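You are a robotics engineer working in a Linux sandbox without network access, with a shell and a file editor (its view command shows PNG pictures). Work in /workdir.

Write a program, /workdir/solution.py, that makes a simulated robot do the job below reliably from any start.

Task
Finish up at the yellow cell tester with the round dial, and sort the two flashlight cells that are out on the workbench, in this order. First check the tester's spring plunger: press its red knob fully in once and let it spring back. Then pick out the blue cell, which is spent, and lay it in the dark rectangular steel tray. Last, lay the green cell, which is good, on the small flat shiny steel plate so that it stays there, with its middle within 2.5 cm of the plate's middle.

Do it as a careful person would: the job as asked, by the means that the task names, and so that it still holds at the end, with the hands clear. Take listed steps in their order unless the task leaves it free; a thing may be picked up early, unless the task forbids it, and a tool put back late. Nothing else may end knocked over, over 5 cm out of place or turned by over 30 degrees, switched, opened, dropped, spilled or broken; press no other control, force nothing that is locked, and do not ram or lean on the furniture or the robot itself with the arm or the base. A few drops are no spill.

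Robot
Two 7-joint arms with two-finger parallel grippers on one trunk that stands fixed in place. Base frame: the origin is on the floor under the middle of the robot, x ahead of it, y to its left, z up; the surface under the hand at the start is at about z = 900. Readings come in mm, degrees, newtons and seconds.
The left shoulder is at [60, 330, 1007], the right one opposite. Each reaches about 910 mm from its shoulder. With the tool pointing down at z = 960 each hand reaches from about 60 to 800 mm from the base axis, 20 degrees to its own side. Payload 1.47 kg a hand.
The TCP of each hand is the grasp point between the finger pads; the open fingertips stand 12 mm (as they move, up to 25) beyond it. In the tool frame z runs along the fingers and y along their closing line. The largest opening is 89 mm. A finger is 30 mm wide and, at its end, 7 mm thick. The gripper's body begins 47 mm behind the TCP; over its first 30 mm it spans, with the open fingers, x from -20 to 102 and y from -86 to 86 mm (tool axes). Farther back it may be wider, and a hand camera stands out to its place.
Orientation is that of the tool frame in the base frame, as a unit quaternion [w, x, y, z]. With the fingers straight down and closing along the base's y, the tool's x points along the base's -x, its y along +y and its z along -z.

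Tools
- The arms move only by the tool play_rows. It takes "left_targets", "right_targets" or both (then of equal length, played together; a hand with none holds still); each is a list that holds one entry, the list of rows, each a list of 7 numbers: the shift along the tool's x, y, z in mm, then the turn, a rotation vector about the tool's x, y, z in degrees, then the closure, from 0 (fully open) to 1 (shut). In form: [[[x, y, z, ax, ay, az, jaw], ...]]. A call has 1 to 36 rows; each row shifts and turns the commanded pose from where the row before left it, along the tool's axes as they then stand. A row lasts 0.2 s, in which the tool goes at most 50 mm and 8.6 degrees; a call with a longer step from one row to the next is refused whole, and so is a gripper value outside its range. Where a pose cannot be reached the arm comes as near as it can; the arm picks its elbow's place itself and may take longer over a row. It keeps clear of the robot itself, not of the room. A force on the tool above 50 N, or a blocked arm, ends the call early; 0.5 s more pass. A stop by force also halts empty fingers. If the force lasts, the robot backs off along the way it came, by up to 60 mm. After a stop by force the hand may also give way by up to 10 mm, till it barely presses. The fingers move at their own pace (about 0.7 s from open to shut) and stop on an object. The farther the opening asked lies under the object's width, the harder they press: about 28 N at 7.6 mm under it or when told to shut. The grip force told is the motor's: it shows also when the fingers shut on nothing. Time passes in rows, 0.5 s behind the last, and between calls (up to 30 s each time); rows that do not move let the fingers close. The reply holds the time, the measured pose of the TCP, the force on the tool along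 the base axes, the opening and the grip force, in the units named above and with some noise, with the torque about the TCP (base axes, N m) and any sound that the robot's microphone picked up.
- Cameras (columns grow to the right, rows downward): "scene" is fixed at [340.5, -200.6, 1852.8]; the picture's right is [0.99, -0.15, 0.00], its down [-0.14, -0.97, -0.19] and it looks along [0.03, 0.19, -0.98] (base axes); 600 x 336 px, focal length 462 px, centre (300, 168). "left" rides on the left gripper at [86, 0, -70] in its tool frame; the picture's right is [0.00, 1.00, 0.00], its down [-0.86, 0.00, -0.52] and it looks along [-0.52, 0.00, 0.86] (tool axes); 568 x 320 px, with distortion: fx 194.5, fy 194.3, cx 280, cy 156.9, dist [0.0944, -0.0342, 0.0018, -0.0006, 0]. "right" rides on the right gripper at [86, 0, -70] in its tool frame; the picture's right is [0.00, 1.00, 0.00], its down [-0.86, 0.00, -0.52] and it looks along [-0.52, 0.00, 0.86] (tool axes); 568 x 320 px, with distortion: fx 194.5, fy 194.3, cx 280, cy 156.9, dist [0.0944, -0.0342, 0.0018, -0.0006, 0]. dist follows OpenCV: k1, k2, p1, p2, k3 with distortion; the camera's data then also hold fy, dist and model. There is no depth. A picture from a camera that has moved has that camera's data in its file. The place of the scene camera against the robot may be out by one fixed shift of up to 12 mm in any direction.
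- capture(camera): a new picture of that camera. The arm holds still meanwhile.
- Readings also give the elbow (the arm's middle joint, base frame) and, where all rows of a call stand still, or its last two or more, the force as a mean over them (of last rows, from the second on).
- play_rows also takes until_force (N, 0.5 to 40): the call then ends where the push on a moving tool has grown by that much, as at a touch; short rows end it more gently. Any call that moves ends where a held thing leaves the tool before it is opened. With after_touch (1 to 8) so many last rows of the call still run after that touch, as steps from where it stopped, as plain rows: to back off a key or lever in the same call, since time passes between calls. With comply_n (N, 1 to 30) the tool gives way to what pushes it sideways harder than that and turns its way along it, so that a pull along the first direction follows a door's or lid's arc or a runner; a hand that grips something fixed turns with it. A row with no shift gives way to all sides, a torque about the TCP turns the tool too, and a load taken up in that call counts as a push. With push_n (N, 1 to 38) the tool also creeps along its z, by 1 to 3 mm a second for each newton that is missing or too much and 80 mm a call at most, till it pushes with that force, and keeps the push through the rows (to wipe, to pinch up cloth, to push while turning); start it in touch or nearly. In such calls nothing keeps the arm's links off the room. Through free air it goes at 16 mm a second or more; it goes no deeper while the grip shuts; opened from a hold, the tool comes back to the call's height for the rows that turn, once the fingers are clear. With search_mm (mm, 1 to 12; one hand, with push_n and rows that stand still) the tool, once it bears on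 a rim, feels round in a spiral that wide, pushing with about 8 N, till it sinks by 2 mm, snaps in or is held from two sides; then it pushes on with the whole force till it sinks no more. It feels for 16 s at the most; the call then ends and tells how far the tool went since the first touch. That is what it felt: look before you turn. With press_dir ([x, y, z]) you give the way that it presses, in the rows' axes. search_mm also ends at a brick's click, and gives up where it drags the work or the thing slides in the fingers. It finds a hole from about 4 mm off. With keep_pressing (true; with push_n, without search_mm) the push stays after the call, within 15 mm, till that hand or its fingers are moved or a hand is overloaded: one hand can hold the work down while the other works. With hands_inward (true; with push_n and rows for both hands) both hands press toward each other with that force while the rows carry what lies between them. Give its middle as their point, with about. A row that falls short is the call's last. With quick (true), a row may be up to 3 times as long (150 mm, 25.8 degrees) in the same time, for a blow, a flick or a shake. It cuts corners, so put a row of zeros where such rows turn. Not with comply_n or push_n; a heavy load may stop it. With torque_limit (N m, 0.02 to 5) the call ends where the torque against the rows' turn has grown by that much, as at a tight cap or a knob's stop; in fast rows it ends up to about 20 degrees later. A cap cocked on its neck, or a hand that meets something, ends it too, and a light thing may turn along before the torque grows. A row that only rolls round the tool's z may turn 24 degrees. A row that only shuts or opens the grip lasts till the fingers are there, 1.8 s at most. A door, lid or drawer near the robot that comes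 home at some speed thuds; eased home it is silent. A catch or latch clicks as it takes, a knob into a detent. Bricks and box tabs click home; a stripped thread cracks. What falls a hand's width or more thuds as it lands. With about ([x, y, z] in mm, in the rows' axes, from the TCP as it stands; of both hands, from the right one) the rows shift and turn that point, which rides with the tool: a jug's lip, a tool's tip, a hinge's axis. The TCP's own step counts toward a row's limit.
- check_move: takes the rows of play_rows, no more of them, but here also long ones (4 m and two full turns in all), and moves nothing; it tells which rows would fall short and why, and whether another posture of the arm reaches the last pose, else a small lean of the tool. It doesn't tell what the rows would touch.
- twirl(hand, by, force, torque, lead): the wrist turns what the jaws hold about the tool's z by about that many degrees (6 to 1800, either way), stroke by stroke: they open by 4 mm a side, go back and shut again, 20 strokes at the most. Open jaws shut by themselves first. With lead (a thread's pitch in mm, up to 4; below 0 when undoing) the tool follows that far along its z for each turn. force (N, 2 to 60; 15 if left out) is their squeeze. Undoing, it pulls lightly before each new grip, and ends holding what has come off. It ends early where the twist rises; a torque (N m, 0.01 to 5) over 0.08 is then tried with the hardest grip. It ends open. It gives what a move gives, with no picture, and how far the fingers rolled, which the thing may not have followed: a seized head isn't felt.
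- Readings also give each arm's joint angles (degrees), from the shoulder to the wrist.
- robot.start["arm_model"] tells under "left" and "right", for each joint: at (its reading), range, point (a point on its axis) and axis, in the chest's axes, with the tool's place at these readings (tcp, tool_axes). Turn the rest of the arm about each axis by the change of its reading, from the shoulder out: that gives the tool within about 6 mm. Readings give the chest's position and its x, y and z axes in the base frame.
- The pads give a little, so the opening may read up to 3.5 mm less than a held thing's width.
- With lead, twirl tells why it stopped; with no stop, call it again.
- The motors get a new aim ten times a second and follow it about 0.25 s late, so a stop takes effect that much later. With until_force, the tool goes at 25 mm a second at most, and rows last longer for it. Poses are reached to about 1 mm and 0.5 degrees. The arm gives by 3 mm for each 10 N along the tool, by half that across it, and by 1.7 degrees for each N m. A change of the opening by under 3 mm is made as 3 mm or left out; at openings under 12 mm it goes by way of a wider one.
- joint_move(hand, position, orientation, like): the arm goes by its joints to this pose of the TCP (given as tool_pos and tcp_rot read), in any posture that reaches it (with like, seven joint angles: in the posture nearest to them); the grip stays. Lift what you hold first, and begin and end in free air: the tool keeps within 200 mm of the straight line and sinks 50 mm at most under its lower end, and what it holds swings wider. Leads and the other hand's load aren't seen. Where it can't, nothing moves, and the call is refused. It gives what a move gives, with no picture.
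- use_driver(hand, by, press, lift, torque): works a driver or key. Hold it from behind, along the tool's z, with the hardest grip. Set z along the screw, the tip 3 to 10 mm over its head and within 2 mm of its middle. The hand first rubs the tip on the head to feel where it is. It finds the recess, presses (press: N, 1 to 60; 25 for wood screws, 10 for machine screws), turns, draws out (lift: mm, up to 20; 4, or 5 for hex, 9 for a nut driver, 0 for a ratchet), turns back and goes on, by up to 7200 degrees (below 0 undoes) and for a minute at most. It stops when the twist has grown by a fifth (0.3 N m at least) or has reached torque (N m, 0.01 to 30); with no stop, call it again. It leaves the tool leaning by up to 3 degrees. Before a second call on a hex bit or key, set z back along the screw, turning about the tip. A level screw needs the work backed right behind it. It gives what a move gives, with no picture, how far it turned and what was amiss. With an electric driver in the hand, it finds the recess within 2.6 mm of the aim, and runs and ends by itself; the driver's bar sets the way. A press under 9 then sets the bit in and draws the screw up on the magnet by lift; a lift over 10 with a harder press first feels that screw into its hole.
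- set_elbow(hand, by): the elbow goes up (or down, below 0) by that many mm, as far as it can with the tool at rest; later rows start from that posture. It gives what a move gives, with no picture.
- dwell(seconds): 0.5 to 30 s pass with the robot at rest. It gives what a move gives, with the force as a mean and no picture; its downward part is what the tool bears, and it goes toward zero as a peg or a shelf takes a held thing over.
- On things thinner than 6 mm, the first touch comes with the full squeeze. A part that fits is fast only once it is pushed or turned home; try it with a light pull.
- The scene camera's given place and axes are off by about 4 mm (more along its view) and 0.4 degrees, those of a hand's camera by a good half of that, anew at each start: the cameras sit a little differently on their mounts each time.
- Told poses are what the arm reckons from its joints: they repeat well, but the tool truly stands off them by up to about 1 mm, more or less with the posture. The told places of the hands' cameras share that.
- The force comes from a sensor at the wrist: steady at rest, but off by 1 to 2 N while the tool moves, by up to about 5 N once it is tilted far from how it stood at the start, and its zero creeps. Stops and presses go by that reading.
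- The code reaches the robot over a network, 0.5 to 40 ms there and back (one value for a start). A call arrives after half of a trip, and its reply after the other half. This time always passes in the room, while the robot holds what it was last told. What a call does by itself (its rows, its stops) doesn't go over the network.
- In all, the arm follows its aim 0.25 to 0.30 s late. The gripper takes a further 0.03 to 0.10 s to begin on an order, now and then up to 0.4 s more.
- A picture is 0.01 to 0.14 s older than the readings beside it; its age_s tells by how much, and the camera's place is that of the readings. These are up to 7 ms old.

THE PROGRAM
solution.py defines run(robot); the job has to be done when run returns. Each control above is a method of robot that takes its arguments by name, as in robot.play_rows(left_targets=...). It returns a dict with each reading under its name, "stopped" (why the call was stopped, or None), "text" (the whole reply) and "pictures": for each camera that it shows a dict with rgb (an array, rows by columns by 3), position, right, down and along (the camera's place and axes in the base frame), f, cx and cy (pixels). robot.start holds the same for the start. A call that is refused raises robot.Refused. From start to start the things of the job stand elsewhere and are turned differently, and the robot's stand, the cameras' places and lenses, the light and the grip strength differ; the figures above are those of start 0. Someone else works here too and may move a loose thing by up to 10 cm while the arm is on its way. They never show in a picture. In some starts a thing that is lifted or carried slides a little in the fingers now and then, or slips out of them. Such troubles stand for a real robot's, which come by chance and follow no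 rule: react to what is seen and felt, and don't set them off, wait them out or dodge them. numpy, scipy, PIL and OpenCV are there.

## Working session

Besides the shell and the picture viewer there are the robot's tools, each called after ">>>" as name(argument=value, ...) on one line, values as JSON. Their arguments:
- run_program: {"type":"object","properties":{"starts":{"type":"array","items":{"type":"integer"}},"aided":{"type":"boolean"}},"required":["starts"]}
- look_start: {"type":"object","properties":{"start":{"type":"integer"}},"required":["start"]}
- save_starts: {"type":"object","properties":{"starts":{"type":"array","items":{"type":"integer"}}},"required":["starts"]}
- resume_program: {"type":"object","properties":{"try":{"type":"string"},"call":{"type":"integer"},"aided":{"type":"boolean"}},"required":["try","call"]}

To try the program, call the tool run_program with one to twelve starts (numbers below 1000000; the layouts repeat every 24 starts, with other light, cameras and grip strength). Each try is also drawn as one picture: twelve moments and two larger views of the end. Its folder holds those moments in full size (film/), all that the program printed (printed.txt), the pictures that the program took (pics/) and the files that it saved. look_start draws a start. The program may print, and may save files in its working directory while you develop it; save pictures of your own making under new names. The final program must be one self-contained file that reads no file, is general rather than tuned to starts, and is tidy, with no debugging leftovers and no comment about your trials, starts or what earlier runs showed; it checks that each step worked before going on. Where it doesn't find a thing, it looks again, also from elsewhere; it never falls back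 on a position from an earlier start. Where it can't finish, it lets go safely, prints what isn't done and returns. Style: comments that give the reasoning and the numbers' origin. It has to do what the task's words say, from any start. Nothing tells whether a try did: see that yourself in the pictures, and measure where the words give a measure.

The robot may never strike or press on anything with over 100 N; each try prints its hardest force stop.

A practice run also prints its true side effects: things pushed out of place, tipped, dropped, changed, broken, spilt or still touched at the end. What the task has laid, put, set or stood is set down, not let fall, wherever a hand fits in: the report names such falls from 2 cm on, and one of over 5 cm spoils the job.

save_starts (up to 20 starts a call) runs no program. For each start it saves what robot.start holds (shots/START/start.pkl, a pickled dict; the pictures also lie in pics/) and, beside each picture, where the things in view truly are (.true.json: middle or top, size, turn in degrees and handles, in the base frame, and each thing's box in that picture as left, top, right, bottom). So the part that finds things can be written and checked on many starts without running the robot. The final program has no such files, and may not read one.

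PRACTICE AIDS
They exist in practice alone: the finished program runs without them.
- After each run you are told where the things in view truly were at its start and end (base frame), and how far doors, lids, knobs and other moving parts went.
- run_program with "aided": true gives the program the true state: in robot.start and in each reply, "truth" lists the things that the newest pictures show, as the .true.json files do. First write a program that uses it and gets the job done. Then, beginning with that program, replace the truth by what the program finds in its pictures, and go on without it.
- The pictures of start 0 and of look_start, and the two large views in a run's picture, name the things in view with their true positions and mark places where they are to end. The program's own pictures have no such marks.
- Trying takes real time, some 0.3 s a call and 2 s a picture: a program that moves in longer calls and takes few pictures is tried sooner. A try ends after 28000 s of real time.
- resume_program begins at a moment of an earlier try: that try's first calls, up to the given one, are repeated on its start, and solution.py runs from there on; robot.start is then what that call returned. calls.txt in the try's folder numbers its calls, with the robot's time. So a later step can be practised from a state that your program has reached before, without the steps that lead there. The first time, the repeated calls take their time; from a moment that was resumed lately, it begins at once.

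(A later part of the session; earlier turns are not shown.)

View /workdir/runs/035_start51273/film.png

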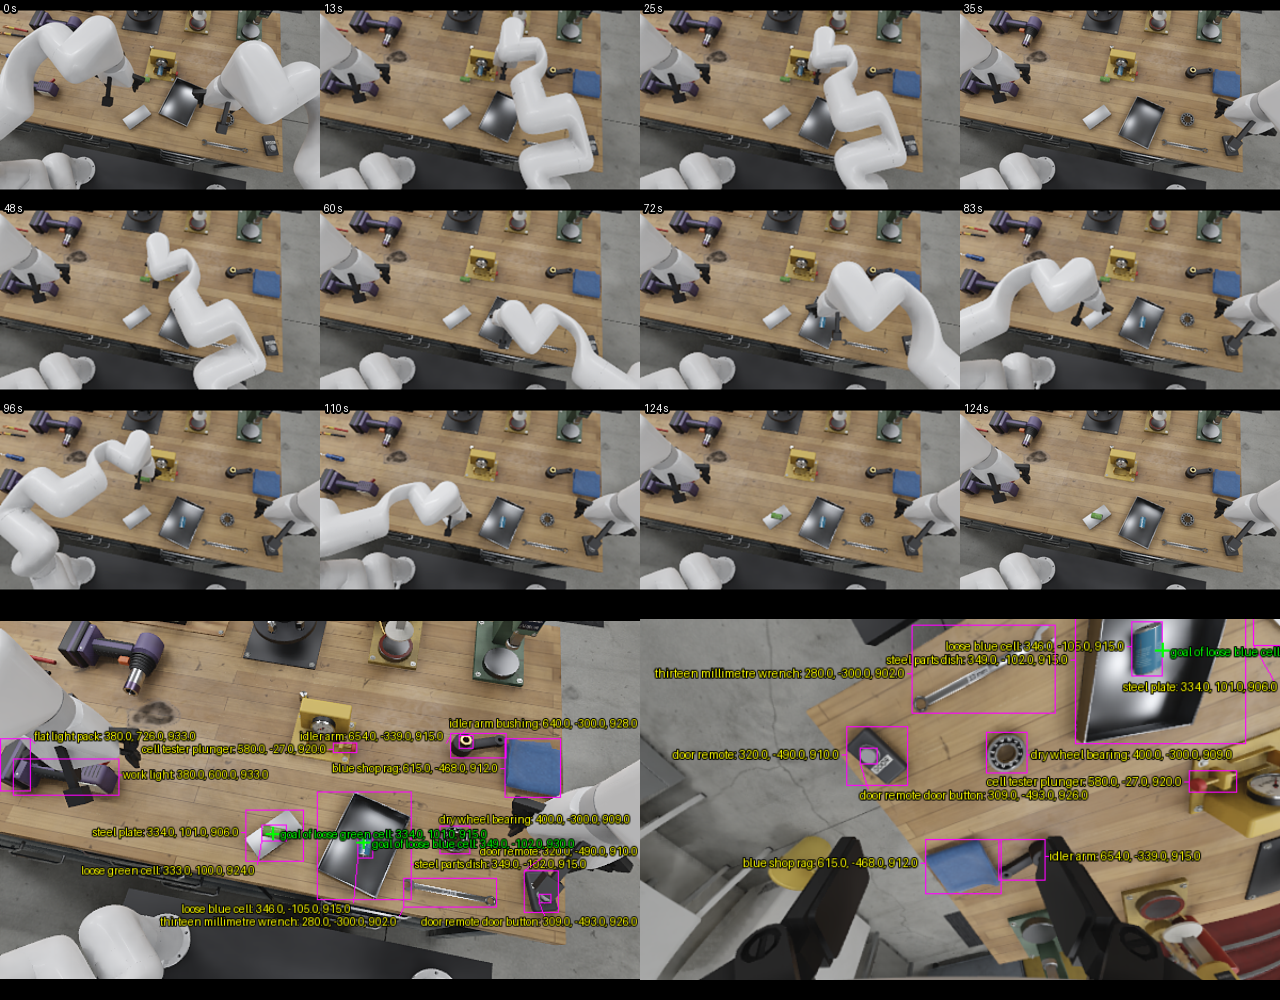

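View /workdir/runs/035_start46208/film.png

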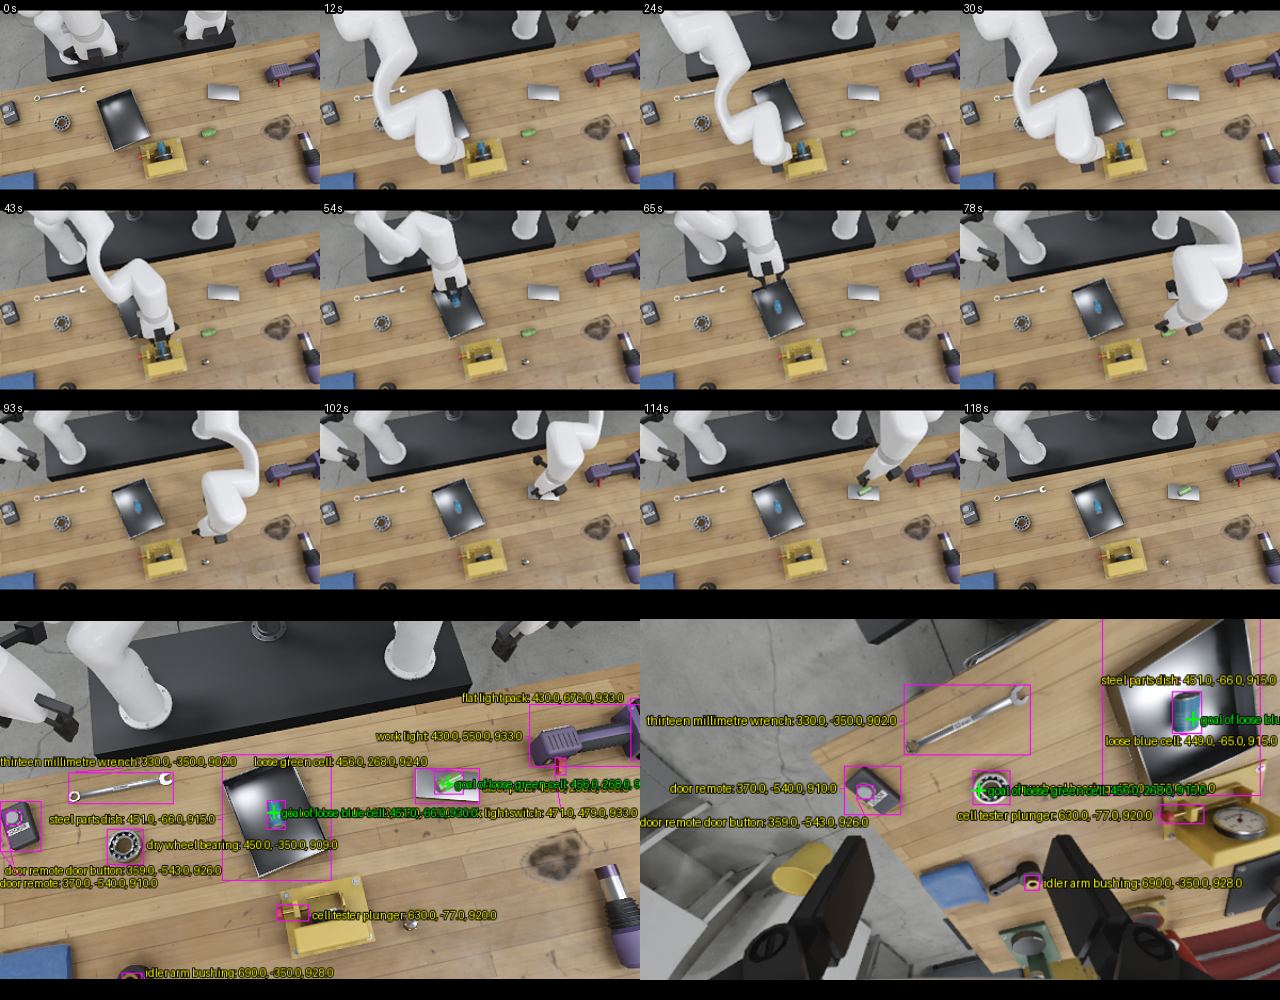

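>>> run_program(starts=[60000,61013,62026,63039,64052,65065,66078,67091,68104,69117,70130,71143])

```text
start 60000: the program ran to its end; ended at 116 s after 69 calls; force stops 0; side effects: none; picture: runs/036_start60000/film.png
truly, at the start (base frame, mm): cell tester plunger middle [580.0, -127.0, 920.0], slid to -0.0 (shut 0.0, open 12.0); loose blue cell middle [572.0, -60.0, 928.0], turned -180.0 degrees; steel parts dish middle [413.0, -216.0, 915.0], turned 69.0 degrees; loose green cell middle [475.0, 14.0, 912.0], turned 90.0 degrees; steel plate middle [354.0, 155.0, 906.0], turned 21.0 degrees; thirteen millimetre wrench middle [280.0, -400.0, 902.0], turned 90.0 degrees; dry wheel bearing middle [400.0, -400.0, 909.0], turned 90.0 degrees; work light switch middle [421.0, 429.0, 933.0], turned to -24.0 degrees (shut -24.0, open 24.0); hub lug nut middle [700.0, 31.0, 917.0], turned 90.0 degrees; bench cabinet right first drawer middle [393.0, -240.0, 743.0], slid to 0.0 (shut 0.0, open 294.0); idler arm bushing middle [640.0, -400.0, 928.0], slid to 0.0 (shut 0.0, open 12.0); work light middle [380.0, 500.0, 933.0], turned -180.0 degrees; door remote door button middle [309.0, -593.0, 926.0], slid to -0.0 (shut 0.0, open 5.0)
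truly, at the end (base frame, mm): cell tester plunger middle [580.0, -127.0, 920.0], slid to -0.0 (shut 0.0, open 12.0); loose blue cell middle [411.0, -217.0, 915.0], turned -179.0 degrees; steel parts dish middle [413.0, -216.0, 915.0], turned 69.0 degrees; loose green cell middle [354.0, 152.0, 924.0], turned 89.0 degrees; steel plate middle [354.0, 155.0, 906.0], turned 21.0 degrees; work light switch middle [421.0, 429.0, 933.0], turned to -24.0 degrees (shut -24.0, open 24.0); dry wheel bearing middle [400.0, -400.0, 909.0], turned 90.0 degrees; thirteen millimetre wrench middle [280.0, -400.0, 902.0], turned 90.0 degrees; work light middle [380.0, 500.0, 933.0], turned -180.0 degrees; door remote door button middle [309.0, -593.0, 926.0], slid to -0.0 (shut 0.0, open 5.0); door remote middle [320.0, -590.0, 910.0], turned 105.0 degrees; flat light pack middle [380.0, 626.0, 933.0], turned -180.0 degrees; idler arm bushing middle [640.0, -400.0, 928.0], slid to 0.0 (shut 0.0, open 12.0); idler arm middle [655.0, -439.0, 915.0], turned -70.0 degrees; bench cabinet middle first drawer middle [392.0, 391.0, 743.0], slid to 0.0 (shut 0.0, open 294.0); blue shop rag middle [615.0, -568.0, 912.0], its own corners [[668.0, -631.0, 903.0], [673.0, -621.0, 909.0], [689.0, -611.0, 910.0], [668.0, -630.0, 919.0]], 29% lying open
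truly, parts that move: cell tester plunger slides from 0 (shut) to 12 (open) mm: -0 at the start, -0 to 12 on the way, -0 at the end; work light switch turns from -24 (shut) to 24 (open) degrees: -24 at the start, -24 to -24 on the way, -24 at the end; bench cabinet right first drawer slides from 0 (shut) to 294 (open) mm: 0 at the start, 0 to 0 on the way, 0 at the end; idler arm bushing slides from 0 (shut) to 12 (open) mm: 0 at the start, 0 to 0 on the way, 0 at the end; door remote door button slides from 0 (shut) to 5 (open) mm: -0 at the start, -0 to -0 on the way, -0 at the end; bench cabinet middle first drawer slides from 0 (shut) to 294 (open) mm: 0 at the start, 0 to 0 on the way, 0 at the end; bearing packer ram slides from 0 (shut) to 42 (open) mm: -0 at the start, -0 to -0 on the way, -0 at the end; bench cabinet right second drawer slides from 0 (shut) to 294 (open) mm: 0 at the start, 0 to 0 on the way, 0 at the end
Done.

start 61013: the program ran to its end; ended at 139 s after 82 calls; force stops 0; side effects: none; picture: runs/036_start61013/film.png
truly, at the start (base frame, mm): cell tester plunger middle [580.0, -127.0, 920.0], slid to -0.0 (shut 0.0, open 12.0); loose blue cell middle [572.0, -60.0, 928.0], turned -180.0 degrees; steel parts dish middle [346.0, -133.0, 915.0], turned -138.0 degrees; loose green cell middle [440.0, 129.0, 912.0], turned 90.0 degrees; steel plate middle [521.0, 144.0, 906.0], turned -98.0 degrees; dry wheel bearing middle [400.0, -400.0, 909.0], turned 90.0 degrees; thirteen millimetre wrench middle [280.0, -400.0, 902.0], turned 90.0 degrees; hub lug nut middle [632.0, 80.0, 917.0], turned 90.0 degrees; work light switch middle [421.0, 429.0, 933.0], turned to -24.0 degrees (shut -24.0, open 24.0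); idler arm bushing middle [640.0, -400.0, 928.0], slid to 0.0 (shut 0.0, open 12.0)
truly, at the end (base frame, mm): cell tester plunger middle [580.0, -127.0, 920.0], slid to -0.0 (shut 0.0, open 12.0); loose blue cell middle [343.0, -134.0, 915.0], turned -180.0 degrees; steel parts dish middle [346.0, -133.0, 915.0], turned -138.0 degrees; loose green cell middle [520.0, 143.0, 924.0], turned 94.0 degrees; steel plate middle [521.0, 144.0, 906.0], turned -98.0 degrees; work light switch middle [421.0, 429.0, 933.0], turned to -24.0 degrees (shut -24.0, open 24.0); dry wheel bearing middle [400.0, -400.0, 909.0], turned 90.0 degrees; thirteen millimetre wrench middle [280.0, -400.0, 902.0], turned 90.0 degrees; work light middle [380.0, 500.0, 933.0], turned -180.0 degrees; door remote door button middle [309.0, -593.0, 926.0], slid to -0.0 (shut 0.0, open 5.0); door remote middle [320.0, -590.0, 910.0], turned 105.0 degrees; idler arm bushing middle [640.0, -400.0, 928.0], slid to 0.0 (shut 0.0, open 12.0); idler arm middle [655.0, -439.0, 915.0], turned -70.0 degrees; blue shop rag middle [615.0, -568.0, 912.0], its own corners [[668.0, -631.0, 903.0], [673.0, -621.0, 909.0], [689.0, -611.0, 910.0], [668.0, -630.0, 919.0]], 29% lying open
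truly, parts that move: cell tester plunger slides from 0 (shut) to 12 (open) mm: -0 at the start, -0 to 12 on the way, -0 at the end; work light switch turns from -24 (shut) to 24 (open) degrees: -24 at the start, -24 to -24 on the way, -24 at the end; idler arm bushing slides from 0 (shut) to 12 (open) mm: 0 at the start, 0 to 0 on the way, 0 at the end; bearing packer ram slides from 0 (shut) to 42 (open) mm: -0 at the start, -0 to -0 on the way, -0 at the end; door remote door button slides from 0 (shut) to 5 (open) mm: -0 at the start, -0 to -0 on the way, -0 at the end; line winder crank turns from 0 (shut) to 360 (open) degrees: 0 at the start, 0 to 0 on the way, 0 at the end; heat gun trigger slides from 0 (shut) to 9 (open) mm: -0 at the start, -0 to -0 on the way, -0 at the end
Trouble: the green cell is not between the fingers.
Done.

start 62026: the program ran to its end; ended at 126 s after 71 calls; force stops 0; side effects: none; picture: runs/036_start62026/film.png
truly, at the start (base frame, mm): cell tester plunger middle [580.0, -77.0, 920.0], slid to -0.0 (shut 0.0, open 12.0); loose blue cell middle [572.0, -10.0, 928.0], turned -180.0 degrees; steel parts dish middle [279.0, -67.0, 915.0], turned -2.0 degrees; loose green cell middle [443.0, 24.0, 912.0], turned 90.0 degrees; steel plate middle [503.0, 203.0, 906.0], turned 30.0 degrees; dry wheel bearing middle [400.0, -350.0, 909.0], turned 90.0 degrees; thirteen millimetre wrench middle [280.0, -350.0, 902.0], turned 90.0 degrees; hub lug nut middle [700.0, 101.0, 917.0], turned 90.0 degrees; idler arm bushing middle [640.0, -350.0, 928.0], slid to 0.0 (shut 0.0, open 12.0); work light switch middle [421.0, 479.0, 933.0], turned to -24.0 degrees (shut -24.0, open 24.0)
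truly, at the end (base frame, mm): cell tester plunger middle [580.0, -77.0, 920.0], slid to -0.0 (shut 0.0, open 12.0); loose blue cell middle [275.0, -65.0, 915.0], turned -180.0 degrees; steel parts dish middle [279.0, -67.0, 915.0], turned -2.0 degrees; loose green cell middle [506.0, 203.0, 924.0], turned 105.0 degrees; steel plate middle [503.0, 203.0, 906.0], turned 30.0 degrees; dry wheel bearing middle [400.0, -350.0, 909.0], turned 90.0 degrees; thirteen millimetre wrench middle [280.0, -350.0, 902.0], turned 90.0 degrees; work light switch middle [421.0, 479.0, 933.0], turned to -24.0 degrees (shut -24.0, open 24.0); work light middle [380.0, 550.0, 933.0], turned -180.0 degrees; door remote door button middle [309.0, -543.0, 926.0], slid to -0.0 (shut 0.0, open 5.0); door remote middle [320.0, -540.0, 910.0], turned 105.0 degrees; idler arm bushing middle [640.0, -350.0, 928.0], slid to 0.0 (shut 0.0, open 12.0); flat light pack middle [380.0, 676.0, 933.0], turned -180.0 degrees; idler arm middle [655.0, -389.0, 915.0], turned -70.0 degrees; blue shop rag middle [615.0, -518.0, 912.0], its own corners [[668.0, -581.0, 903.0], [673.0, -571.0, 909.0], [689.0, -561.0, 910.0], [668.0, -580.0, 919.0]], 29% lying open
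truly, parts that move: cell tester plunger slides from 0 (shut) to 12 (open) mm: -0 at the start, -0 to 12 on the way, -0 at the end; idler arm bushing slides from 0 (shut) to 12 (open) mm: 0 at the start, 0 to 0 on the way, 0 at the end; work light switch turns from -24 (shut) to 24 (open) degrees: -24 at the start, -24 to -24 on the way, -24 at the end; bearing packer ram slides from 0 (shut) to 42 (open) mm: -0 at the start, -0 to -0 on the way, -0 at the end; door remote door button slides from 0 (shut) to 5 (open) mm: -0 at the start, -0 to -0 on the way, -0 at the end; bench cabinet right first drawer slides from 0 (shut) to 294 (open) mm: 0 at the start, 0 to 0 on the way, 0 at the end; bench cabinet middle first drawer slides from 0 (shut) to 294 (open) mm: 0 at the start, 0 to 0 on the way, 0 at the end; bench cabinet right second drawer slides from 0 (shut) to 294 (open) mm: 0 at the start, 0 to 0 on the way, 0 at the end
Done.

start 63039: the program ran to its end; ended at 141 s after 81 calls; force stops 0; side effects: none; picture: runs/036_start63039/film.png
truly, at the start (base frame, mm): cell tester plunger middle [580.0, -77.0, 920.0], slid to -0.0 (shut 0.0, open 12.0); loose blue cell middle [572.0, -10.0, 928.0], turned -180.0 degrees; steel parts dish middle [407.0, -123.0, 915.0], turned -126.0 degrees; loose green cell middle [527.0, 172.0, 912.0], turned 90.0 degrees; steel plate middle [396.0, 215.0, 906.0], turned 163.0 degrees; dry wheel bearing middle [400.0, -350.0, 909.0], turned 90.0 degrees; thirteen millimetre wrench middle [280.0, -350.0, 902.0], turned 90.0 degrees; hub lug nut middle [700.0, 66.0, 917.0], turned 90.0 degrees; work light switch middle [421.0, 479.0, 933.0], turned to -24.0 degrees (shut -24.0, open 24.0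); idler arm bushing middle [640.0, -350.0, 928.0], slid to 0.0 (shut 0.0, open 12.0); door remote door button middle [309.0, -543.0, 926.0], slid to -0.0 (shut 0.0, open 5.0); door remote middle [320.0, -540.0, 910.0], turned 105.0 degrees; idler arm middle [655.0, -389.0, 915.0], turned -70.0 degrees
truly, at the end (base frame, mm): cell tester plunger middle [580.0, -77.0, 920.0], slid to -0.0 (shut 0.0, open 12.0); loose blue cell middle [406.0, -122.0, 915.0], turned -180.0 degrees; steel parts dish middle [407.0, -123.0, 915.0], turned -126.0 degrees; loose green cell middle [395.0, 215.0, 924.0], turned 97.0 degrees; steel plate middle [396.0, 215.0, 906.0], turned 163.0 degrees; dry wheel bearing middle [400.0, -350.0, 909.0], turned 90.0 degrees; thirteen millimetre wrench middle [280.0, -350.0, 902.0], turned 90.0 degrees; work light switch middle [421.0, 479.0, 933.0], turned to -24.0 degrees (shut -24.0, open 24.0); door remote door button middle [309.0, -543.0, 926.0], slid to -0.0 (shut 0.0, open 5.0); work light middle [380.0, 550.0, 933.0], turned -180.0 degrees; door remote middle [320.0, -540.0, 910.0], turned 105.0 degrees; idler arm bushing middle [640.0, -350.0, 928.0], slid to 0.0 (shut 0.0, open 12.0); flat light pack middle [380.0, 676.0, 933.0], turned -180.0 degrees; idler arm middle [655.0, -389.0, 915.0], turned -70.0 degrees; blue shop rag middle [615.0, -518.0, 912.0], its own corners [[668.0, -581.0, 903.0], [673.0, -571.0, 909.0], [689.0, -561.0, 910.0], [668.0, -580.0, 919.0]], 29% lying open
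truly, parts that move: cell tester plunger slides from 0 (shut) to 12 (open) mm: -0 at the start, -0 to 12 on the way, -0 at the end; work light switch turns from -24 (shut) to 24 (open) degrees: -24 at the start, -24 to -24 on the way, -24 at the end; idler arm bushing slides from 0 (shut) to 12 (open) mm: 0 at the start, 0 to 0 on the way, 0 at the end; door remote door button slides from 0 (shut) to 5 (open) mm: -0 at the start, -0 to -0 on the way, -0 at the end; bearing packer ram slides from 0 (shut) to 42 (open) mm: -0 at the start, -0 to -0 on the way, -0 at the end; line winder crank turns from 0 (shut) to 360 (open) degrees: 0 at the start, 0 to 0 on the way, 0 at the end; heat gun trigger slides from 0 (shut) to 9 (open) mm: -0 at the start, -0 to -0 on the way, -0 at the end
Trouble: the green cell is not between the fingers.
Done.

start 64052: the program ran to its end; ended at 118 s after 68 calls; force stops 0; side effects: none; picture: runs/036_start64052/film.png
truly, at the start (base frame, mm): cell tester plunger middle [580.0, -127.0, 920.0], slid to -0.0 (shut 0.0, open 12.0); loose blue cell middle [572.0, -60.0, 928.0], turned -180.0 degrees; steel parts dish middle [298.0, -131.0, 915.0], turned -19.0 degrees; loose green cell middle [466.0, 76.0, 912.0], turned 90.0 degrees; steel plate middle [314.0, 160.0, 906.0], turned 158.0 degrees; thirteen millimetre wrench middle [280.0, -400.0, 902.0], turned 90.0 degrees; dry wheel bearing middle [400.0, -400.0, 909.0], turned 90.0 degrees; idler arm bushing middle [640.0, -400.0, 928.0], slid to 0.0 (shut 0.0, open 12.0); door remote door button middle [309.0, -593.0, 926.0], slid to -0.0 (shut 0.0, open 5.0); hub lug nut middle [700.0, 43.0, 917.0], turned 90.0 degrees; door remote middle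 [320.0, -590.0, 910.0], turned 105.0 degrees; work light switch middle [421.0, 429.0, 933.0], turned to -24.0 degrees (shut -24.0, open 24.0)
truly, at the end (base frame, mm): cell tester plunger middle [580.0, -127.0, 920.0], slid to -0.0 (shut 0.0, open 12.0); loose blue cell middle [294.0, -133.0, 915.0], turned -179.0 degrees; steel parts dish middle [298.0, -131.0, 915.0], turned -19.0 degrees; loose green cell middle [314.0, 158.0, 924.0], turned 90.0 degrees; steel plate middle [314.0, 160.0, 906.0], turned 158.0 degrees; work light switch middle [421.0, 429.0, 933.0], turned to -24.0 degrees (shut -24.0, open 24.0); dry wheel bearing middle [400.0, -400.0, 909.0], turned 90.0 degrees; thirteen millimetre wrench middle [280.0, -400.0, 902.0], turned 90.0 degrees; work light middle [380.0, 500.0, 933.0], turned -180.0 degrees; door remote door button middle [309.0, -593.0, 926.0], slid to -0.0 (shut 0.0, open 5.0); door remote middle [320.0, -590.0, 910.0], turned 105.0 degrees; idler arm bushing middle [640.0, -400.0, 928.0], slid to 0.0 (shut 0.0, open 12.0); idler arm middle [655.0, -439.0, 915.0], turned -70.0 degrees; blue shop rag middle [615.0, -568.0, 912.0], its own corners [[668.0, -631.0, 903.0], [673.0, -621.0, 909.0], [689.0, -611.0, 910.0], [668.0, -630.0, 919.0]], 29% lying open
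truly, parts that move: cell tester plunger slides from 0 (shut) to 12 (open) mm: -0 at the start, -0 to 12 on the way, -0 at the end; idler arm bushing slides from 0 (shut) to 12 (open) mm: 0 at the start, 0 to 0 on the way, 0 at the end; door remote door button slides from 0 (shut) to 5 (open) mm: -0 at the start, -0 to -0 on the way, -0 at the end; work light switch turns from -24 (shut) to 24 (open) degrees: -24 at the start, -24 to -24 on the way, -24 at the end; bearing packer ram slides from 0 (shut) to 42 (open) mm: -0 at the start, -0 to -0 on the way, -0 at the end; bench cabinet right first drawer slides from 0 (shut) to 294 (open) mm: 0 at the start, 0 to 0 on the way, 0 at the end; bench cabinet middle first drawer slides from 0 (shut) to 294 (open) mm: 0 at the start, 0 to 0 on the way, 0 at the end; bench cabinet right second drawer slides from 0 (shut) to 294 (open) mm: 0 at the start, 0 to 0 on the way, 0 at the end
Done.

start 65065: the program ran to its end; ended at 138 s after 79 calls; force stops 0; side effects: none; picture: runs/036_start65065/film.png
truly, at the start (base frame, mm): cell tester plunger middle [580.0, -177.0, 920.0], slid to -0.0 (shut 0.0, open 12.0); loose blue cell middle [572.0, -110.0, 928.0], turned -180.0 degrees; steel parts dish middle [392.0, -199.0, 915.0], turned 158.0 degrees; loose green cell middle [486.0, 9.0, 912.0], turned 90.0 degrees; steel plate middle [306.0, 73.0, 906.0], turned -165.0 degrees; thirteen millimetre wrench middle [280.0, -451.0, 902.0], turned 90.0 degrees; dry wheel bearing middle [400.0, -450.0, 909.0], turned 90.0 degrees; work light switch middle [421.0, 379.0, 933.0], turned to -24.0 degrees (shut -24.0, open 24.0); hub lug nut middle [668.0, 30.0, 917.0], turned 90.0 degrees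; bench cabinet right first drawer middle [392.0, -291.0, 743.0], slid to 0.0 (shut 0.0, open 294.0)
truly, at the end (base frame, mm): cell tester plunger middle [580.0, -177.0, 920.0], slid to -0.0 (shut 0.0, open 12.0); loose blue cell middle [390.0, -197.0, 915.0], turned 180.0 degrees; steel parts dish middle [392.0, -199.0, 915.0], turned 158.0 degrees; loose green cell middle [304.0, 71.0, 924.0], turned 89.0 degrees; steel plate middle [306.0, 73.0, 906.0], turned -165.0 degrees; work light switch middle [421.0, 379.0, 933.0], turned to -24.0 degrees (shut -24.0, open 24.0); work light middle [380.0, 450.0, 933.0], turned -180.0 degrees; dry wheel bearing middle [400.0, -450.0, 909.0], turned 90.0 degrees; thirteen millimetre wrench middle [280.0, -451.0, 902.0], turned 90.0 degrees; door remote door button middle [308.0, -643.0, 926.0], slid to -0.0 (shut 0.0, open 5.0); door remote middle [320.0, -640.0, 910.0], turned 105.0 degrees; idler arm bushing middle [640.0, -450.0, 928.0], slid to 0.0 (shut 0.0, open 12.0); idler arm middle [654.0, -489.0, 915.0], turned -70.0 degrees
truly, parts that move: cell tester plunger slides from 0 (shut) to 12 (open) mm: -0 at the start, -0 to 12 on the way, -0 at the end; work light switch turns from -24 (shut) to 24 (open) degrees: -24 at the start, -24 to -24 on the way, -24 at the end; bench cabinet right first drawer slides from 0 (shut) to 294 (open) mm: 0 at the start, 0 to 0 on the way, 0 at the end; bench cabinet middle first drawer slides from 0 (shut) to 294 (open) mm: 0 at the start, 0 to 0 on the way, 0 at the end; bearing packer ram slides from 0 (shut) to 42 (open) mm: -0 at the start, -0 to -0 on the way, -0 at the end; idler arm bushing slides from 0 (shut) to 12 (open) mm: 0 at the start, 0 to 0 on the way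, 0 at the end; door remote door button slides from 0 (shut) to 5 (open) mm: -0 at the start, -0 to -0 on the way, -0 at the end
Trouble: the green cell slipped out of the fingers.
Done.

start 66078: the program ran to its end; ended at 129 s after 77 calls; force stops 0; side effects: none; picture: runs/036_start66078/film.png
truly, at the start (base frame, mm): cell tester plunger middle [680.0, -26.0, 920.0], slid to -0.0 (shut 0.0, open 12.0); loose blue cell middle [672.0, 40.0, 928.0], turned -180.0 degrees; steel parts dish middle [417.0, -79.0, 915.0], turned -59.0 degrees; loose green cell middle [525.0, 216.0, 912.0], turned 90.0 degrees; steel plate middle [418.0, 213.0, 906.0], turned 101.0 degrees; thirteen millimetre wrench middle [380.0, -300.0, 902.0], turned 90.0 degrees; dry wheel bearing middle [500.0, -300.0, 909.0], turned 90.0 degrees; work light switch middle [521.0, 529.0, 933.0], turned to -24.0 degrees (shut -24.0, open 24.0); work light middle [480.0, 600.0, 933.0], turned -180.0 degrees; door remote door button middle [409.0, -493.0, 926.0], slid to -0.0 (shut 0.0, open 5.0); door remote middle [420.0, -490.0, 910.0], turned 105.0 degrees
truly, at the end (base frame, mm): cell tester plunger middle [680.0, -26.0, 920.0], slid to -0.0 (shut 0.0, open 12.0); loose blue cell middle [416.0, -80.0, 915.0], turned -179.0 degrees; steel parts dish middle [417.0, -79.0, 915.0], turned -59.0 degrees; loose green cell middle [419.0, 212.0, 924.0], turned 101.0 degrees; steel plate middle [418.0, 213.0, 906.0], turned 101.0 degrees; thirteen millimetre wrench middle [380.0, -300.0, 902.0], turned 90.0 degrees; door remote door button middle [409.0, -493.0, 926.0], slid to -0.0 (shut 0.0, open 5.0); door remote middle [420.0, -490.0, 910.0], turned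 105.0 degrees; dry wheel bearing middle [500.0, -300.0, 909.0], turned 90.0 degrees; work light switch middle [521.0, 529.0, 933.0], turned to -24.0 degrees (shut -24.0, open 24.0); work light middle [480.0, 600.0, 933.0], turned -180.0 degrees
truly, parts that move: cell tester plunger slides from 0 (shut) to 12 (open) mm: -0 at the start, -0 to 12 on the way, -0 at the end; work light switch turns from -24 (shut) to 24 (open) degrees: -24 at the start, -24 to -24 on the way, -24 at the end; door remote door button slides from 0 (shut) to 5 (open) mm: -0 at the start, -0 to -0 on the way, -0 at the end; idler arm bushing slides from 0 (shut) to 12 (open) mm: 0 at the start, 0 to 0 on the way, 0 at the end; bench cabinet right first drawer slides from 0 (shut) to 294 (open) mm: 0 at the start, 0 to 0 on the way, 0 at the end; bearing packer ram slides from 0 (shut) to 42 (open) mm: -0 at the start, -0 to -0 on the way, -0 at the end; bench cabinet right second drawer slides from 0 (shut) to 294 (open) mm: 0 at the start, 0 to 0 on the way, 0 at the end; bench cabinet middle first drawer slides from 0 (shut) to 294 (open) mm: 0 at the start, 0 to 0 on the way, 0 at the end
Trouble: the green cell is no longer where it was seen.
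Done.

start 67091: the program ran to its end; ended at 117 s after 67 calls; force stops 0; side effects: none; picture: runs/036_start67091/film.png
truly, at the start (base frame, mm): cell tester plunger middle [630.0, -177.0, 920.0], slid to -0.0 (shut 0.0, open 12.0); loose blue cell middle [622.0, -110.0, 928.0], turned -180.0 degrees; steel parts dish middle [355.0, -226.0, 915.0], turned 77.0 degrees; loose green cell middle [552.0, -1.0, 912.0], turned 90.0 degrees; steel plate middle [403.0, 162.0, 906.0], turned 43.0 degrees; work light switch middle [471.0, 379.0, 933.0], turned to -24.0 degrees (shut -24.0, open 24.0); thirteen millimetre wrench middle [330.0, -451.0, 902.0], turned 90.0 degrees; dry wheel bearing middle [450.0, -450.0, 909.0], turned 90.0 degrees; hub lug nut middle [750.0, -40.0, 917.0], turned 90.0 degrees; work light middle [430.0, 450.0, 933.0], turned -180.0 degrees
truly, at the end (base frame, mm): cell tester plunger middle [630.0, -177.0, 920.0], slid to -0.0 (shut 0.0, open 12.0); loose blue cell middle [354.0, -224.0, 915.0], turned 179.0 degrees; steel parts dish middle [355.0, -226.0, 915.0], turned 77.0 degrees; loose green cell middle [403.0, 163.0, 924.0], turned 90.0 degrees; steel plate middle [403.0, 162.0, 906.0], turned 43.0 degrees; work light middle [430.0, 450.0, 933.0], turned -180.0 degrees; work light switch middle [471.0, 379.0, 933.0], turned to -24.0 degrees (shut -24.0, open 24.0); thirteen millimetre wrench middle [330.0, -451.0, 902.0], turned 90.0 degrees; dry wheel bearing middle [450.0, -450.0, 909.0], turned 90.0 degrees; flat light pack middle [430.0, 575.0, 933.0], turned -180.0 degrees; door remote door button middle [358.0, -643.0, 926.0], slid to -0.0 (shut 0.0, open 5.0); door remote middle [370.0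, -640.0, 910.0], turned 105.0 degrees; medium cross head screwdriver middle [570.0, 666.0, 913.0], turned 86.0 degrees; idler arm bushing middle [690.0, -450.0, 928.0], slid to 0.0 (shut 0.0, open 12.0)
truly, parts that move: cell tester plunger slides from 0 (shut) to 12 (open) mm: -0 at the start, -0 to 12 on the way, -0 at the end; work light switch turns from -24 (shut) to 24 (open) degrees: -24 at the start, -24 to -24 on the way, -24 at the end; bearing packer ram slides from 0 (shut) to 42 (open) mm: -0 at the start, -0 to -0 on the way, -0 at the end; idler arm bushing slides from 0 (shut) to 12 (open) mm: 0 at the start, 0 to 0 on the way, 0 at the end; bench cabinet right first drawer slides from 0 (shut) to 294 (open) mm: 0 at the start, 0 to 0 on the way, 0 at the end; door remote door button slides from 0 (shut) to 5 (open) mm: -0 at the start, -0 to -0 on the way, -0 at the end; bench cabinet right second drawer slides from 0 (shut) to 294 (open) mm: 0 at the start, 0 to 0 on the way, 0 at the end; bench cabinet middle first drawer slides from 0 (shut) to 294 (open) mm: 0 at the start, 0 to 0 on the way, 0 at the end
Done.

start 68104: the program ran to its end; ended at 200 s after 120 calls; force stops 0; side effects: none; picture: runs/036_start68104/film.png
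truly, at the start (base frame, mm): cell tester plunger middle [580.0, -127.0, 920.0], slid to -0.0 (shut 0.0, open 12.0); loose blue cell middle [572.0, -60.0, 928.0], turned -180.0 degrees; steel parts dish middle [420.0, -219.0, 915.0], turned -21.0 degrees; loose green cell middle [496.0, -4.0, 912.0], turned 90.0 degrees; steel plate middle [390.0, 133.0, 906.0], turned 67.0 degrees; thirteen millimetre wrench middle [280.0, -401.0, 902.0], turned 90.0 degrees; dry wheel bearing middle [400.0, -400.0, 909.0], turned 90.0 degrees; work light switch middle [421.0, 429.0, 933.0], turned to -24.0 degrees (shut -24.0, open 24.0); door remote door button middle [308.0, -593.0, 926.0], slid to -0.0 (shut 0.0, open 5.0); door remote middle [320.0, -590.0, 910.0], turned 105.0 degrees
truly, at the end (base frame, mm): cell tester plunger middle [580.0, -127.0, 920.0], slid to -0.0 (shut 0.0, open 12.0); loose blue cell middle [418.0, -218.0, 915.0], turned 180.0 degrees; steel parts dish middle [420.0, -219.0, 915.0], turned -21.0 degrees; loose green cell middle [392.0, 134.0, 924.0], turned 83.0 degrees; steel plate middle [390.0, 133.0, 906.0], turned 67.0 degrees; work light switch middle [421.0, 429.0, 933.0], turned to -24.0 degrees (shut -24.0, open 24.0); dry wheel bearing middle [400.0, -400.0, 909.0], turned 90.0 degrees; thirteen millimetre wrench middle [280.0, -401.0, 902.0], turned 90.0 degrees; work light middle [380.0, 500.0, 933.0], turned -180.0 degrees; door remote door button middle [308.0, -593.0, 926.0], slid to -0.0 (shut 0.0, open 5.0); door remote middle [320.0, -590.0, 910.0], turned 105.0 degrees; idler arm bushing middle [640.0, -400.0, 928.0], slid to 0.0 (shut 0.0, open 12.0); idler arm middle [654.0, -439.0, 915.0], turned -70.0 degrees; blue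 shop rag middle [615.0, -569.0, 912.0], its own corners [[668.0, -631.0, 903.0], [673.0, -622.0, 909.0], [689.0, -612.0, 910.0], [667.0, -630.0, 919.0]], 29% lying open
truly, parts that move: cell tester plunger slides from 0 (shut) to 12 (open) mm: -0 at the start, -0 to 12 on the way, -0 at the end; work light switch turns from -24 (shut) to 24 (open) degrees: -24 at the start, -24 to -24 on the way, -24 at the end; door remote door button slides from 0 (shut) to 5 (open) mm: -0 at the start, -0 to -0 on the way, -0 at the end; bench cabinet middle first drawer slides from 0 (shut) to 294 (open) mm: 0 at the start, 0 to 0 on the way, 0 at the end; bearing packer ram slides from 0 (shut) to 42 (open) mm: -0 at the start, -0 to -0 on the way, -0 at the end; idler arm bushing slides from 0 (shut) to 12 (open) mm: 0 at the start, 0 to 0 on the way, 0 at the end
Trouble: the green cell is no longer where it was seen.
Trouble: the green cell slipped out of the fingers.
Trouble: the green cell slipped out of the fingers.
Trouble: the green cell slipped out of the fingers.
Done.

start 69117: the program ran to its end; ended at 135 s after 79 calls; force stops 0; side effects: none; picture: runs/036_start69117/film.png
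truly, at the start (base frame, mm): cell tester plunger middle [580.0, -177.0, 920.0], slid to -0.0 (shut 0.0, open 12.0); loose blue cell middle [572.0, -110.0, 928.0], turned -180.0 degrees; steel parts dish middle [524.0, -271.0, 915.0], turned -91.0 degrees; loose green cell middle [497.0, 26.0, 912.0], turned 90.0 degrees; steel plate middle [384.0, -80.0, 906.0], turned -104.0 degrees; thirteen millimetre wrench middle [280.0, -451.0, 902.0], turned 90.0 degrees; dry wheel bearing middle [400.0, -450.0, 909.0], turned 90.0 degrees; work light switch middle [421.0, 379.0, 933.0], turned to -24.0 degrees (shut -24.0, open 24.0); hub lug nut middle [700.0, -44.0, 917.0], turned 90.0 degrees
truly, at the end (base frame, mm): cell tester plunger middle [580.0, -177.0, 920.0], slid to -0.0 (shut 0.0, open 12.0); loose blue cell middle [464.0, -323.0, 915.0], turned 165.0 degrees; steel parts dish middle [465.0, -324.0, 915.0], turned -93.0 degrees; loose green cell middle [383.0, -79.0, 924.0], turned 90.0 degrees; steel plate middle [384.0, -80.0, 906.0], turned -104.0 degrees; work light switch middle [421.0, 379.0, 933.0], turned to -24.0 degrees (shut -24.0, open 24.0); work light middle [380.0, 450.0, 933.0], turned -180.0 degrees; dry wheel bearing middle [400.0, -450.0, 909.0], turned 90.0 degrees; thirteen millimetre wrench middle [280.0, -451.0, 902.0], turned 90.0 degrees; flat light pack middle [380.0, 575.0, 933.0], turned -180.0 degrees; door remote door button middle [308.0, -643.0, 926.0], slid to -0.0 (shut 0.0, open 5.0); door remote middle [320.0, -640.0, 910.0], turned 105.0 degrees; idler arm bushing middle [640.0, -450.0, 928.0], slid to 0.0 (shut 0.0, open 12.0); medium cross head screwdriver middle [520.0, 666.0, 913.0], turned 86.0 degrees; idler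 arm middle [654.0, -489.0, 915.0], turned -70.0 degrees
truly, parts that move: cell tester plunger slides from 0 (shut) to 12 (open) mm: -0 at the start, -0 to 12 on the way, -0 at the end; work light switch turns from -24 (shut) to 24 (open) degrees: -24 at the start, -24 to -24 on the way, -24 at the end; bench cabinet middle first drawer slides from 0 (shut) to 294 (open) mm: 0 at the start, 0 to 0 on the way, 0 at the end; bearing packer ram slides from 0 (shut) to 42 (open) mm: -0 at the start, -0 to -0 on the way, -0 at the end; idler arm bushing slides from 0 (shut) to 12 (open) mm: 0 at the start, 0 to 0 on the way, 0 at the end; door remote door button slides from 0 (shut) to 5 (open) mm: -0 at the start, -0 to -0 on the way, -0 at the end; line winder crank turns from 0 (shut) to 360 (open) degrees: 0 at the start, 0 to 0 on the way, 0 at the end
Trouble: the tray is no longer where it was seen.
Done.

start 70130: the program ran to its end; ended at 117 s after 69 calls; force stops 0; side effects: none; picture: runs/036_start70130/film.png
truly, at the start (base frame, mm): cell tester plunger middle [580.0, -77.0, 920.0], slid to -0.0 (shut 0.0, open 12.0); loose blue cell middle [572.0, -10.0, 928.0], turned -180.0 degrees; steel parts dish middle [388.0, -123.0, 915.0], turned 128.0 degrees; loose green cell middle [551.0, 133.0, 912.0], turned 90.0 degrees; steel plate middle [491.0, 234.0, 906.0], turned 85.0 degrees; dry wheel bearing middle [400.0, -350.0, 909.0], turned 90.0 degrees; thirteen millimetre wrench middle [280.0, -350.0, 902.0], turned 90.0 degrees; hub lug nut middle [700.0, 84.0, 917.0], turned 90.0 degrees; idler arm bushing middle [640.0, -350.0, 928.0], slid to 0.0 (shut 0.0, open 12.0); work light switch middle [421.0, 479.0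, 933.0], turned to -24.0 degrees (shut -24.0, open 24.0)
truly, at the end (base frame, mm): cell tester plunger middle [580.0, -77.0, 920.0], slid to -0.0 (shut 0.0, open 12.0); loose blue cell middle [386.0, -124.0, 915.0], turned -179.0 degrees; steel parts dish middle [388.0, -123.0, 915.0], turned 128.0 degrees; loose green cell middle [489.0, 235.0, 924.0], turned 106.0 degrees; steel plate middle [491.0, 234.0, 906.0], turned 85.0 degrees; dry wheel bearing middle [400.0, -350.0, 909.0], turned 90.0 degrees; thirteen millimetre wrench middle [280.0, -350.0, 902.0], turned 90.0 degrees; work light switch middle [421.0, 479.0, 933.0], turned to -24.0 degrees (shut -24.0, open 24.0); door remote door button middle [309.0, -543.0, 926.0], slid to -0.0 (shut 0.0, open 5.0); work light middle [380.0, 550.0, 933.0], turned -180.0 degrees; door remote middle [320.0, -540.0, 910.0], turned 105.0 degrees; idler arm bushing middle [640.0, -350.0, 928.0], slid to 0.0 (shut 0.0, open 12.0); flat light pack middle [380.0, 676.0, 933.0], turned -180.0 degrees; idler arm middle [655.0, -389.0, 915.0], turned -70.0 degrees; blue shop rag middle [615.0, -518.0, 912.0], its own corners [[668.0, -581.0, 903.0], [673.0, -571.0, 909.0], [689.0, -561.0, 910.0], [668.0, -580.0, 919.0]], 29% lying open
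truly, parts that move: cell tester plunger slides from 0 (shut) to 12 (open) mm: -0 at the start, -0 to 12 on the way, -0 at the end; idler arm bushing slides from 0 (shut) to 12 (open) mm: 0 at the start, 0 to 0 on the way, 0 at the end; work light switch turns from -24 (shut) to 24 (open) degrees: -24 at the start, -24 to -24 on the way, -24 at the end; bearing packer ram slides from 0 (shut) to 42 (open) mm: -0 at the start, -0 to -0 on the way, -0 at the end; door remote door button slides from 0 (shut) to 5 (open) mm: -0 at the start, -0 to -0 on the way, -0 at the end; heat gun trigger slides from 0 (shut) to 9 (open) mm: -0 at the start, -0 to -0 on the way, -0 at the end
Done.

start 71143: the program ran to its end; ended at 139 s after 81 calls; force stops 0; side effects: none; picture: runs/036_start71143/film.png
truly, at the start (base frame, mm): cell tester plunger middle [580.0, -127.0, 920.0], slid to -0.0 (shut 0.0, open 12.0); loose blue cell middle [572.0, -60.0, 928.0], turned -180.0 degrees; steel parts dish middle [325.0, -213.0, 915.0], turned 81.0 degrees; loose green cell middle [438.0, -17.0, 912.0], turned 90.0 degrees; steel plate middle [348.0, 130.0, 906.0], turned 71.0 degrees; thirteen millimetre wrench middle [280.0, -400.0, 902.0], turned 90.0 degrees; dry wheel bearing middle [400.0, -400.0, 909.0], turned 90.0 degrees; hub lug nut middle [635.0, 80.0, 917.0], turned 90.0 degrees; door remote door button middle [309.0, -593.0, 926.0], slid to -0.0 (shut 0.0, open 5.0); work light switch middle [421.0, 429.0, 933.0], turned to -24.0 degrees (shut -24.0, open 24.0); door remote middle [320.0, -590.0, 910.0], turned 105.0 degrees; bench cabinet right first drawer middle [393.0, -240.0, 743.0], slid to 0.0 (shut 0.0, open 294.0); idler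 arm bushing middle [640.0, -400.0, 928.0], slid to 0.0 (shut 0.0, open 12.0)
truly, at the end (base frame, mm): cell tester plunger middle [580.0, -127.0, 920.0], slid to -0.0 (shut 0.0, open 12.0); loose blue cell middle [325.0, -211.0, 915.0], turned 160.0 degrees; steel parts dish middle [325.0, -213.0, 915.0], turned 81.0 degrees; loose green cell middle [347.0, 124.0, 924.0], turned 90.0 degrees; steel plate middle [348.0, 130.0, 906.0], turned 71.0 degrees; work light switch middle [421.0, 429.0, 933.0], turned to -24.0 degrees (shut -24.0, open 24.0); dry wheel bearing middle [400.0, -400.0, 909.0], turned 90.0 degrees; thirteen millimetre wrench middle [280.0, -400.0, 902.0], turned 90.0 degrees; work light middle [380.0, 500.0, 933.0], turned -180.0 degrees; door remote door button middle [309.0, -593.0, 926.0], slid to -0.0 (shut 0.0, open 5.0); door remote middle [320.0, -590.0, 910.0], turned 105.0 degrees; flat light pack middle [380.0, 626.0, 933.0], turned -180.0 degrees; idler arm bushing middle [640.0, -400.0, 928.0], slid to 0.0 (shut 0.0, open 12.0); idler arm middle [655.0, -439.0, 915.0], turned -70.0 degrees; blue shop rag middle [615.0, -568.0, 912.0], its own corners [[668.0, -631.0, 903.0], [673.0, -621.0, 909.0], [689.0, -611.0, 910.0], [668.0, -630.0, 919.0]], 29% lying open; bench cabinet middle first drawer middle [392.0, 391.0, 743.0], slid to 0.0 (shut 0.0, open 294.0)
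truly, parts that move: cell tester plunger slides from 0 (shut) to 12 (open) mm: -0 at the start, -0 to 12 on the way, -0 at the end; door remote door button slides from 0 (shut) to 5 (open) mm: -0 at the start, -0 to -0 on the way, -0 at the end; work light switch turns from -24 (shut) to 24 (open) degrees: -24 at the start, -24 to -24 on the way, -24 at the end; bench cabinet right first drawer slides from 0 (shut) to 294 (open) mm: 0 at the start, 0 to 0 on the way, 0 at the end; idler arm bushing slides from 0 (shut) to 12 (open) mm: 0 at the start, 0 to 0 on the way, 0 at the end; bench cabinet middle first drawer slides from 0 (shut) to 294 (open) mm: 0 at the start, 0 to 0 on the way, 0 at the end; bearing packer ram slides from 0 (shut) to 42 (open) mm: -0 at the start, -0 to -0 on the way, -0 at the end; bench cabinet right second drawer slides from 0 (shut) to 294 (open) mm: 0 at the start, 0 to 0 on the way, 0 at the end
Trouble: the blue cell slipped out of the fingers.
Done.
```

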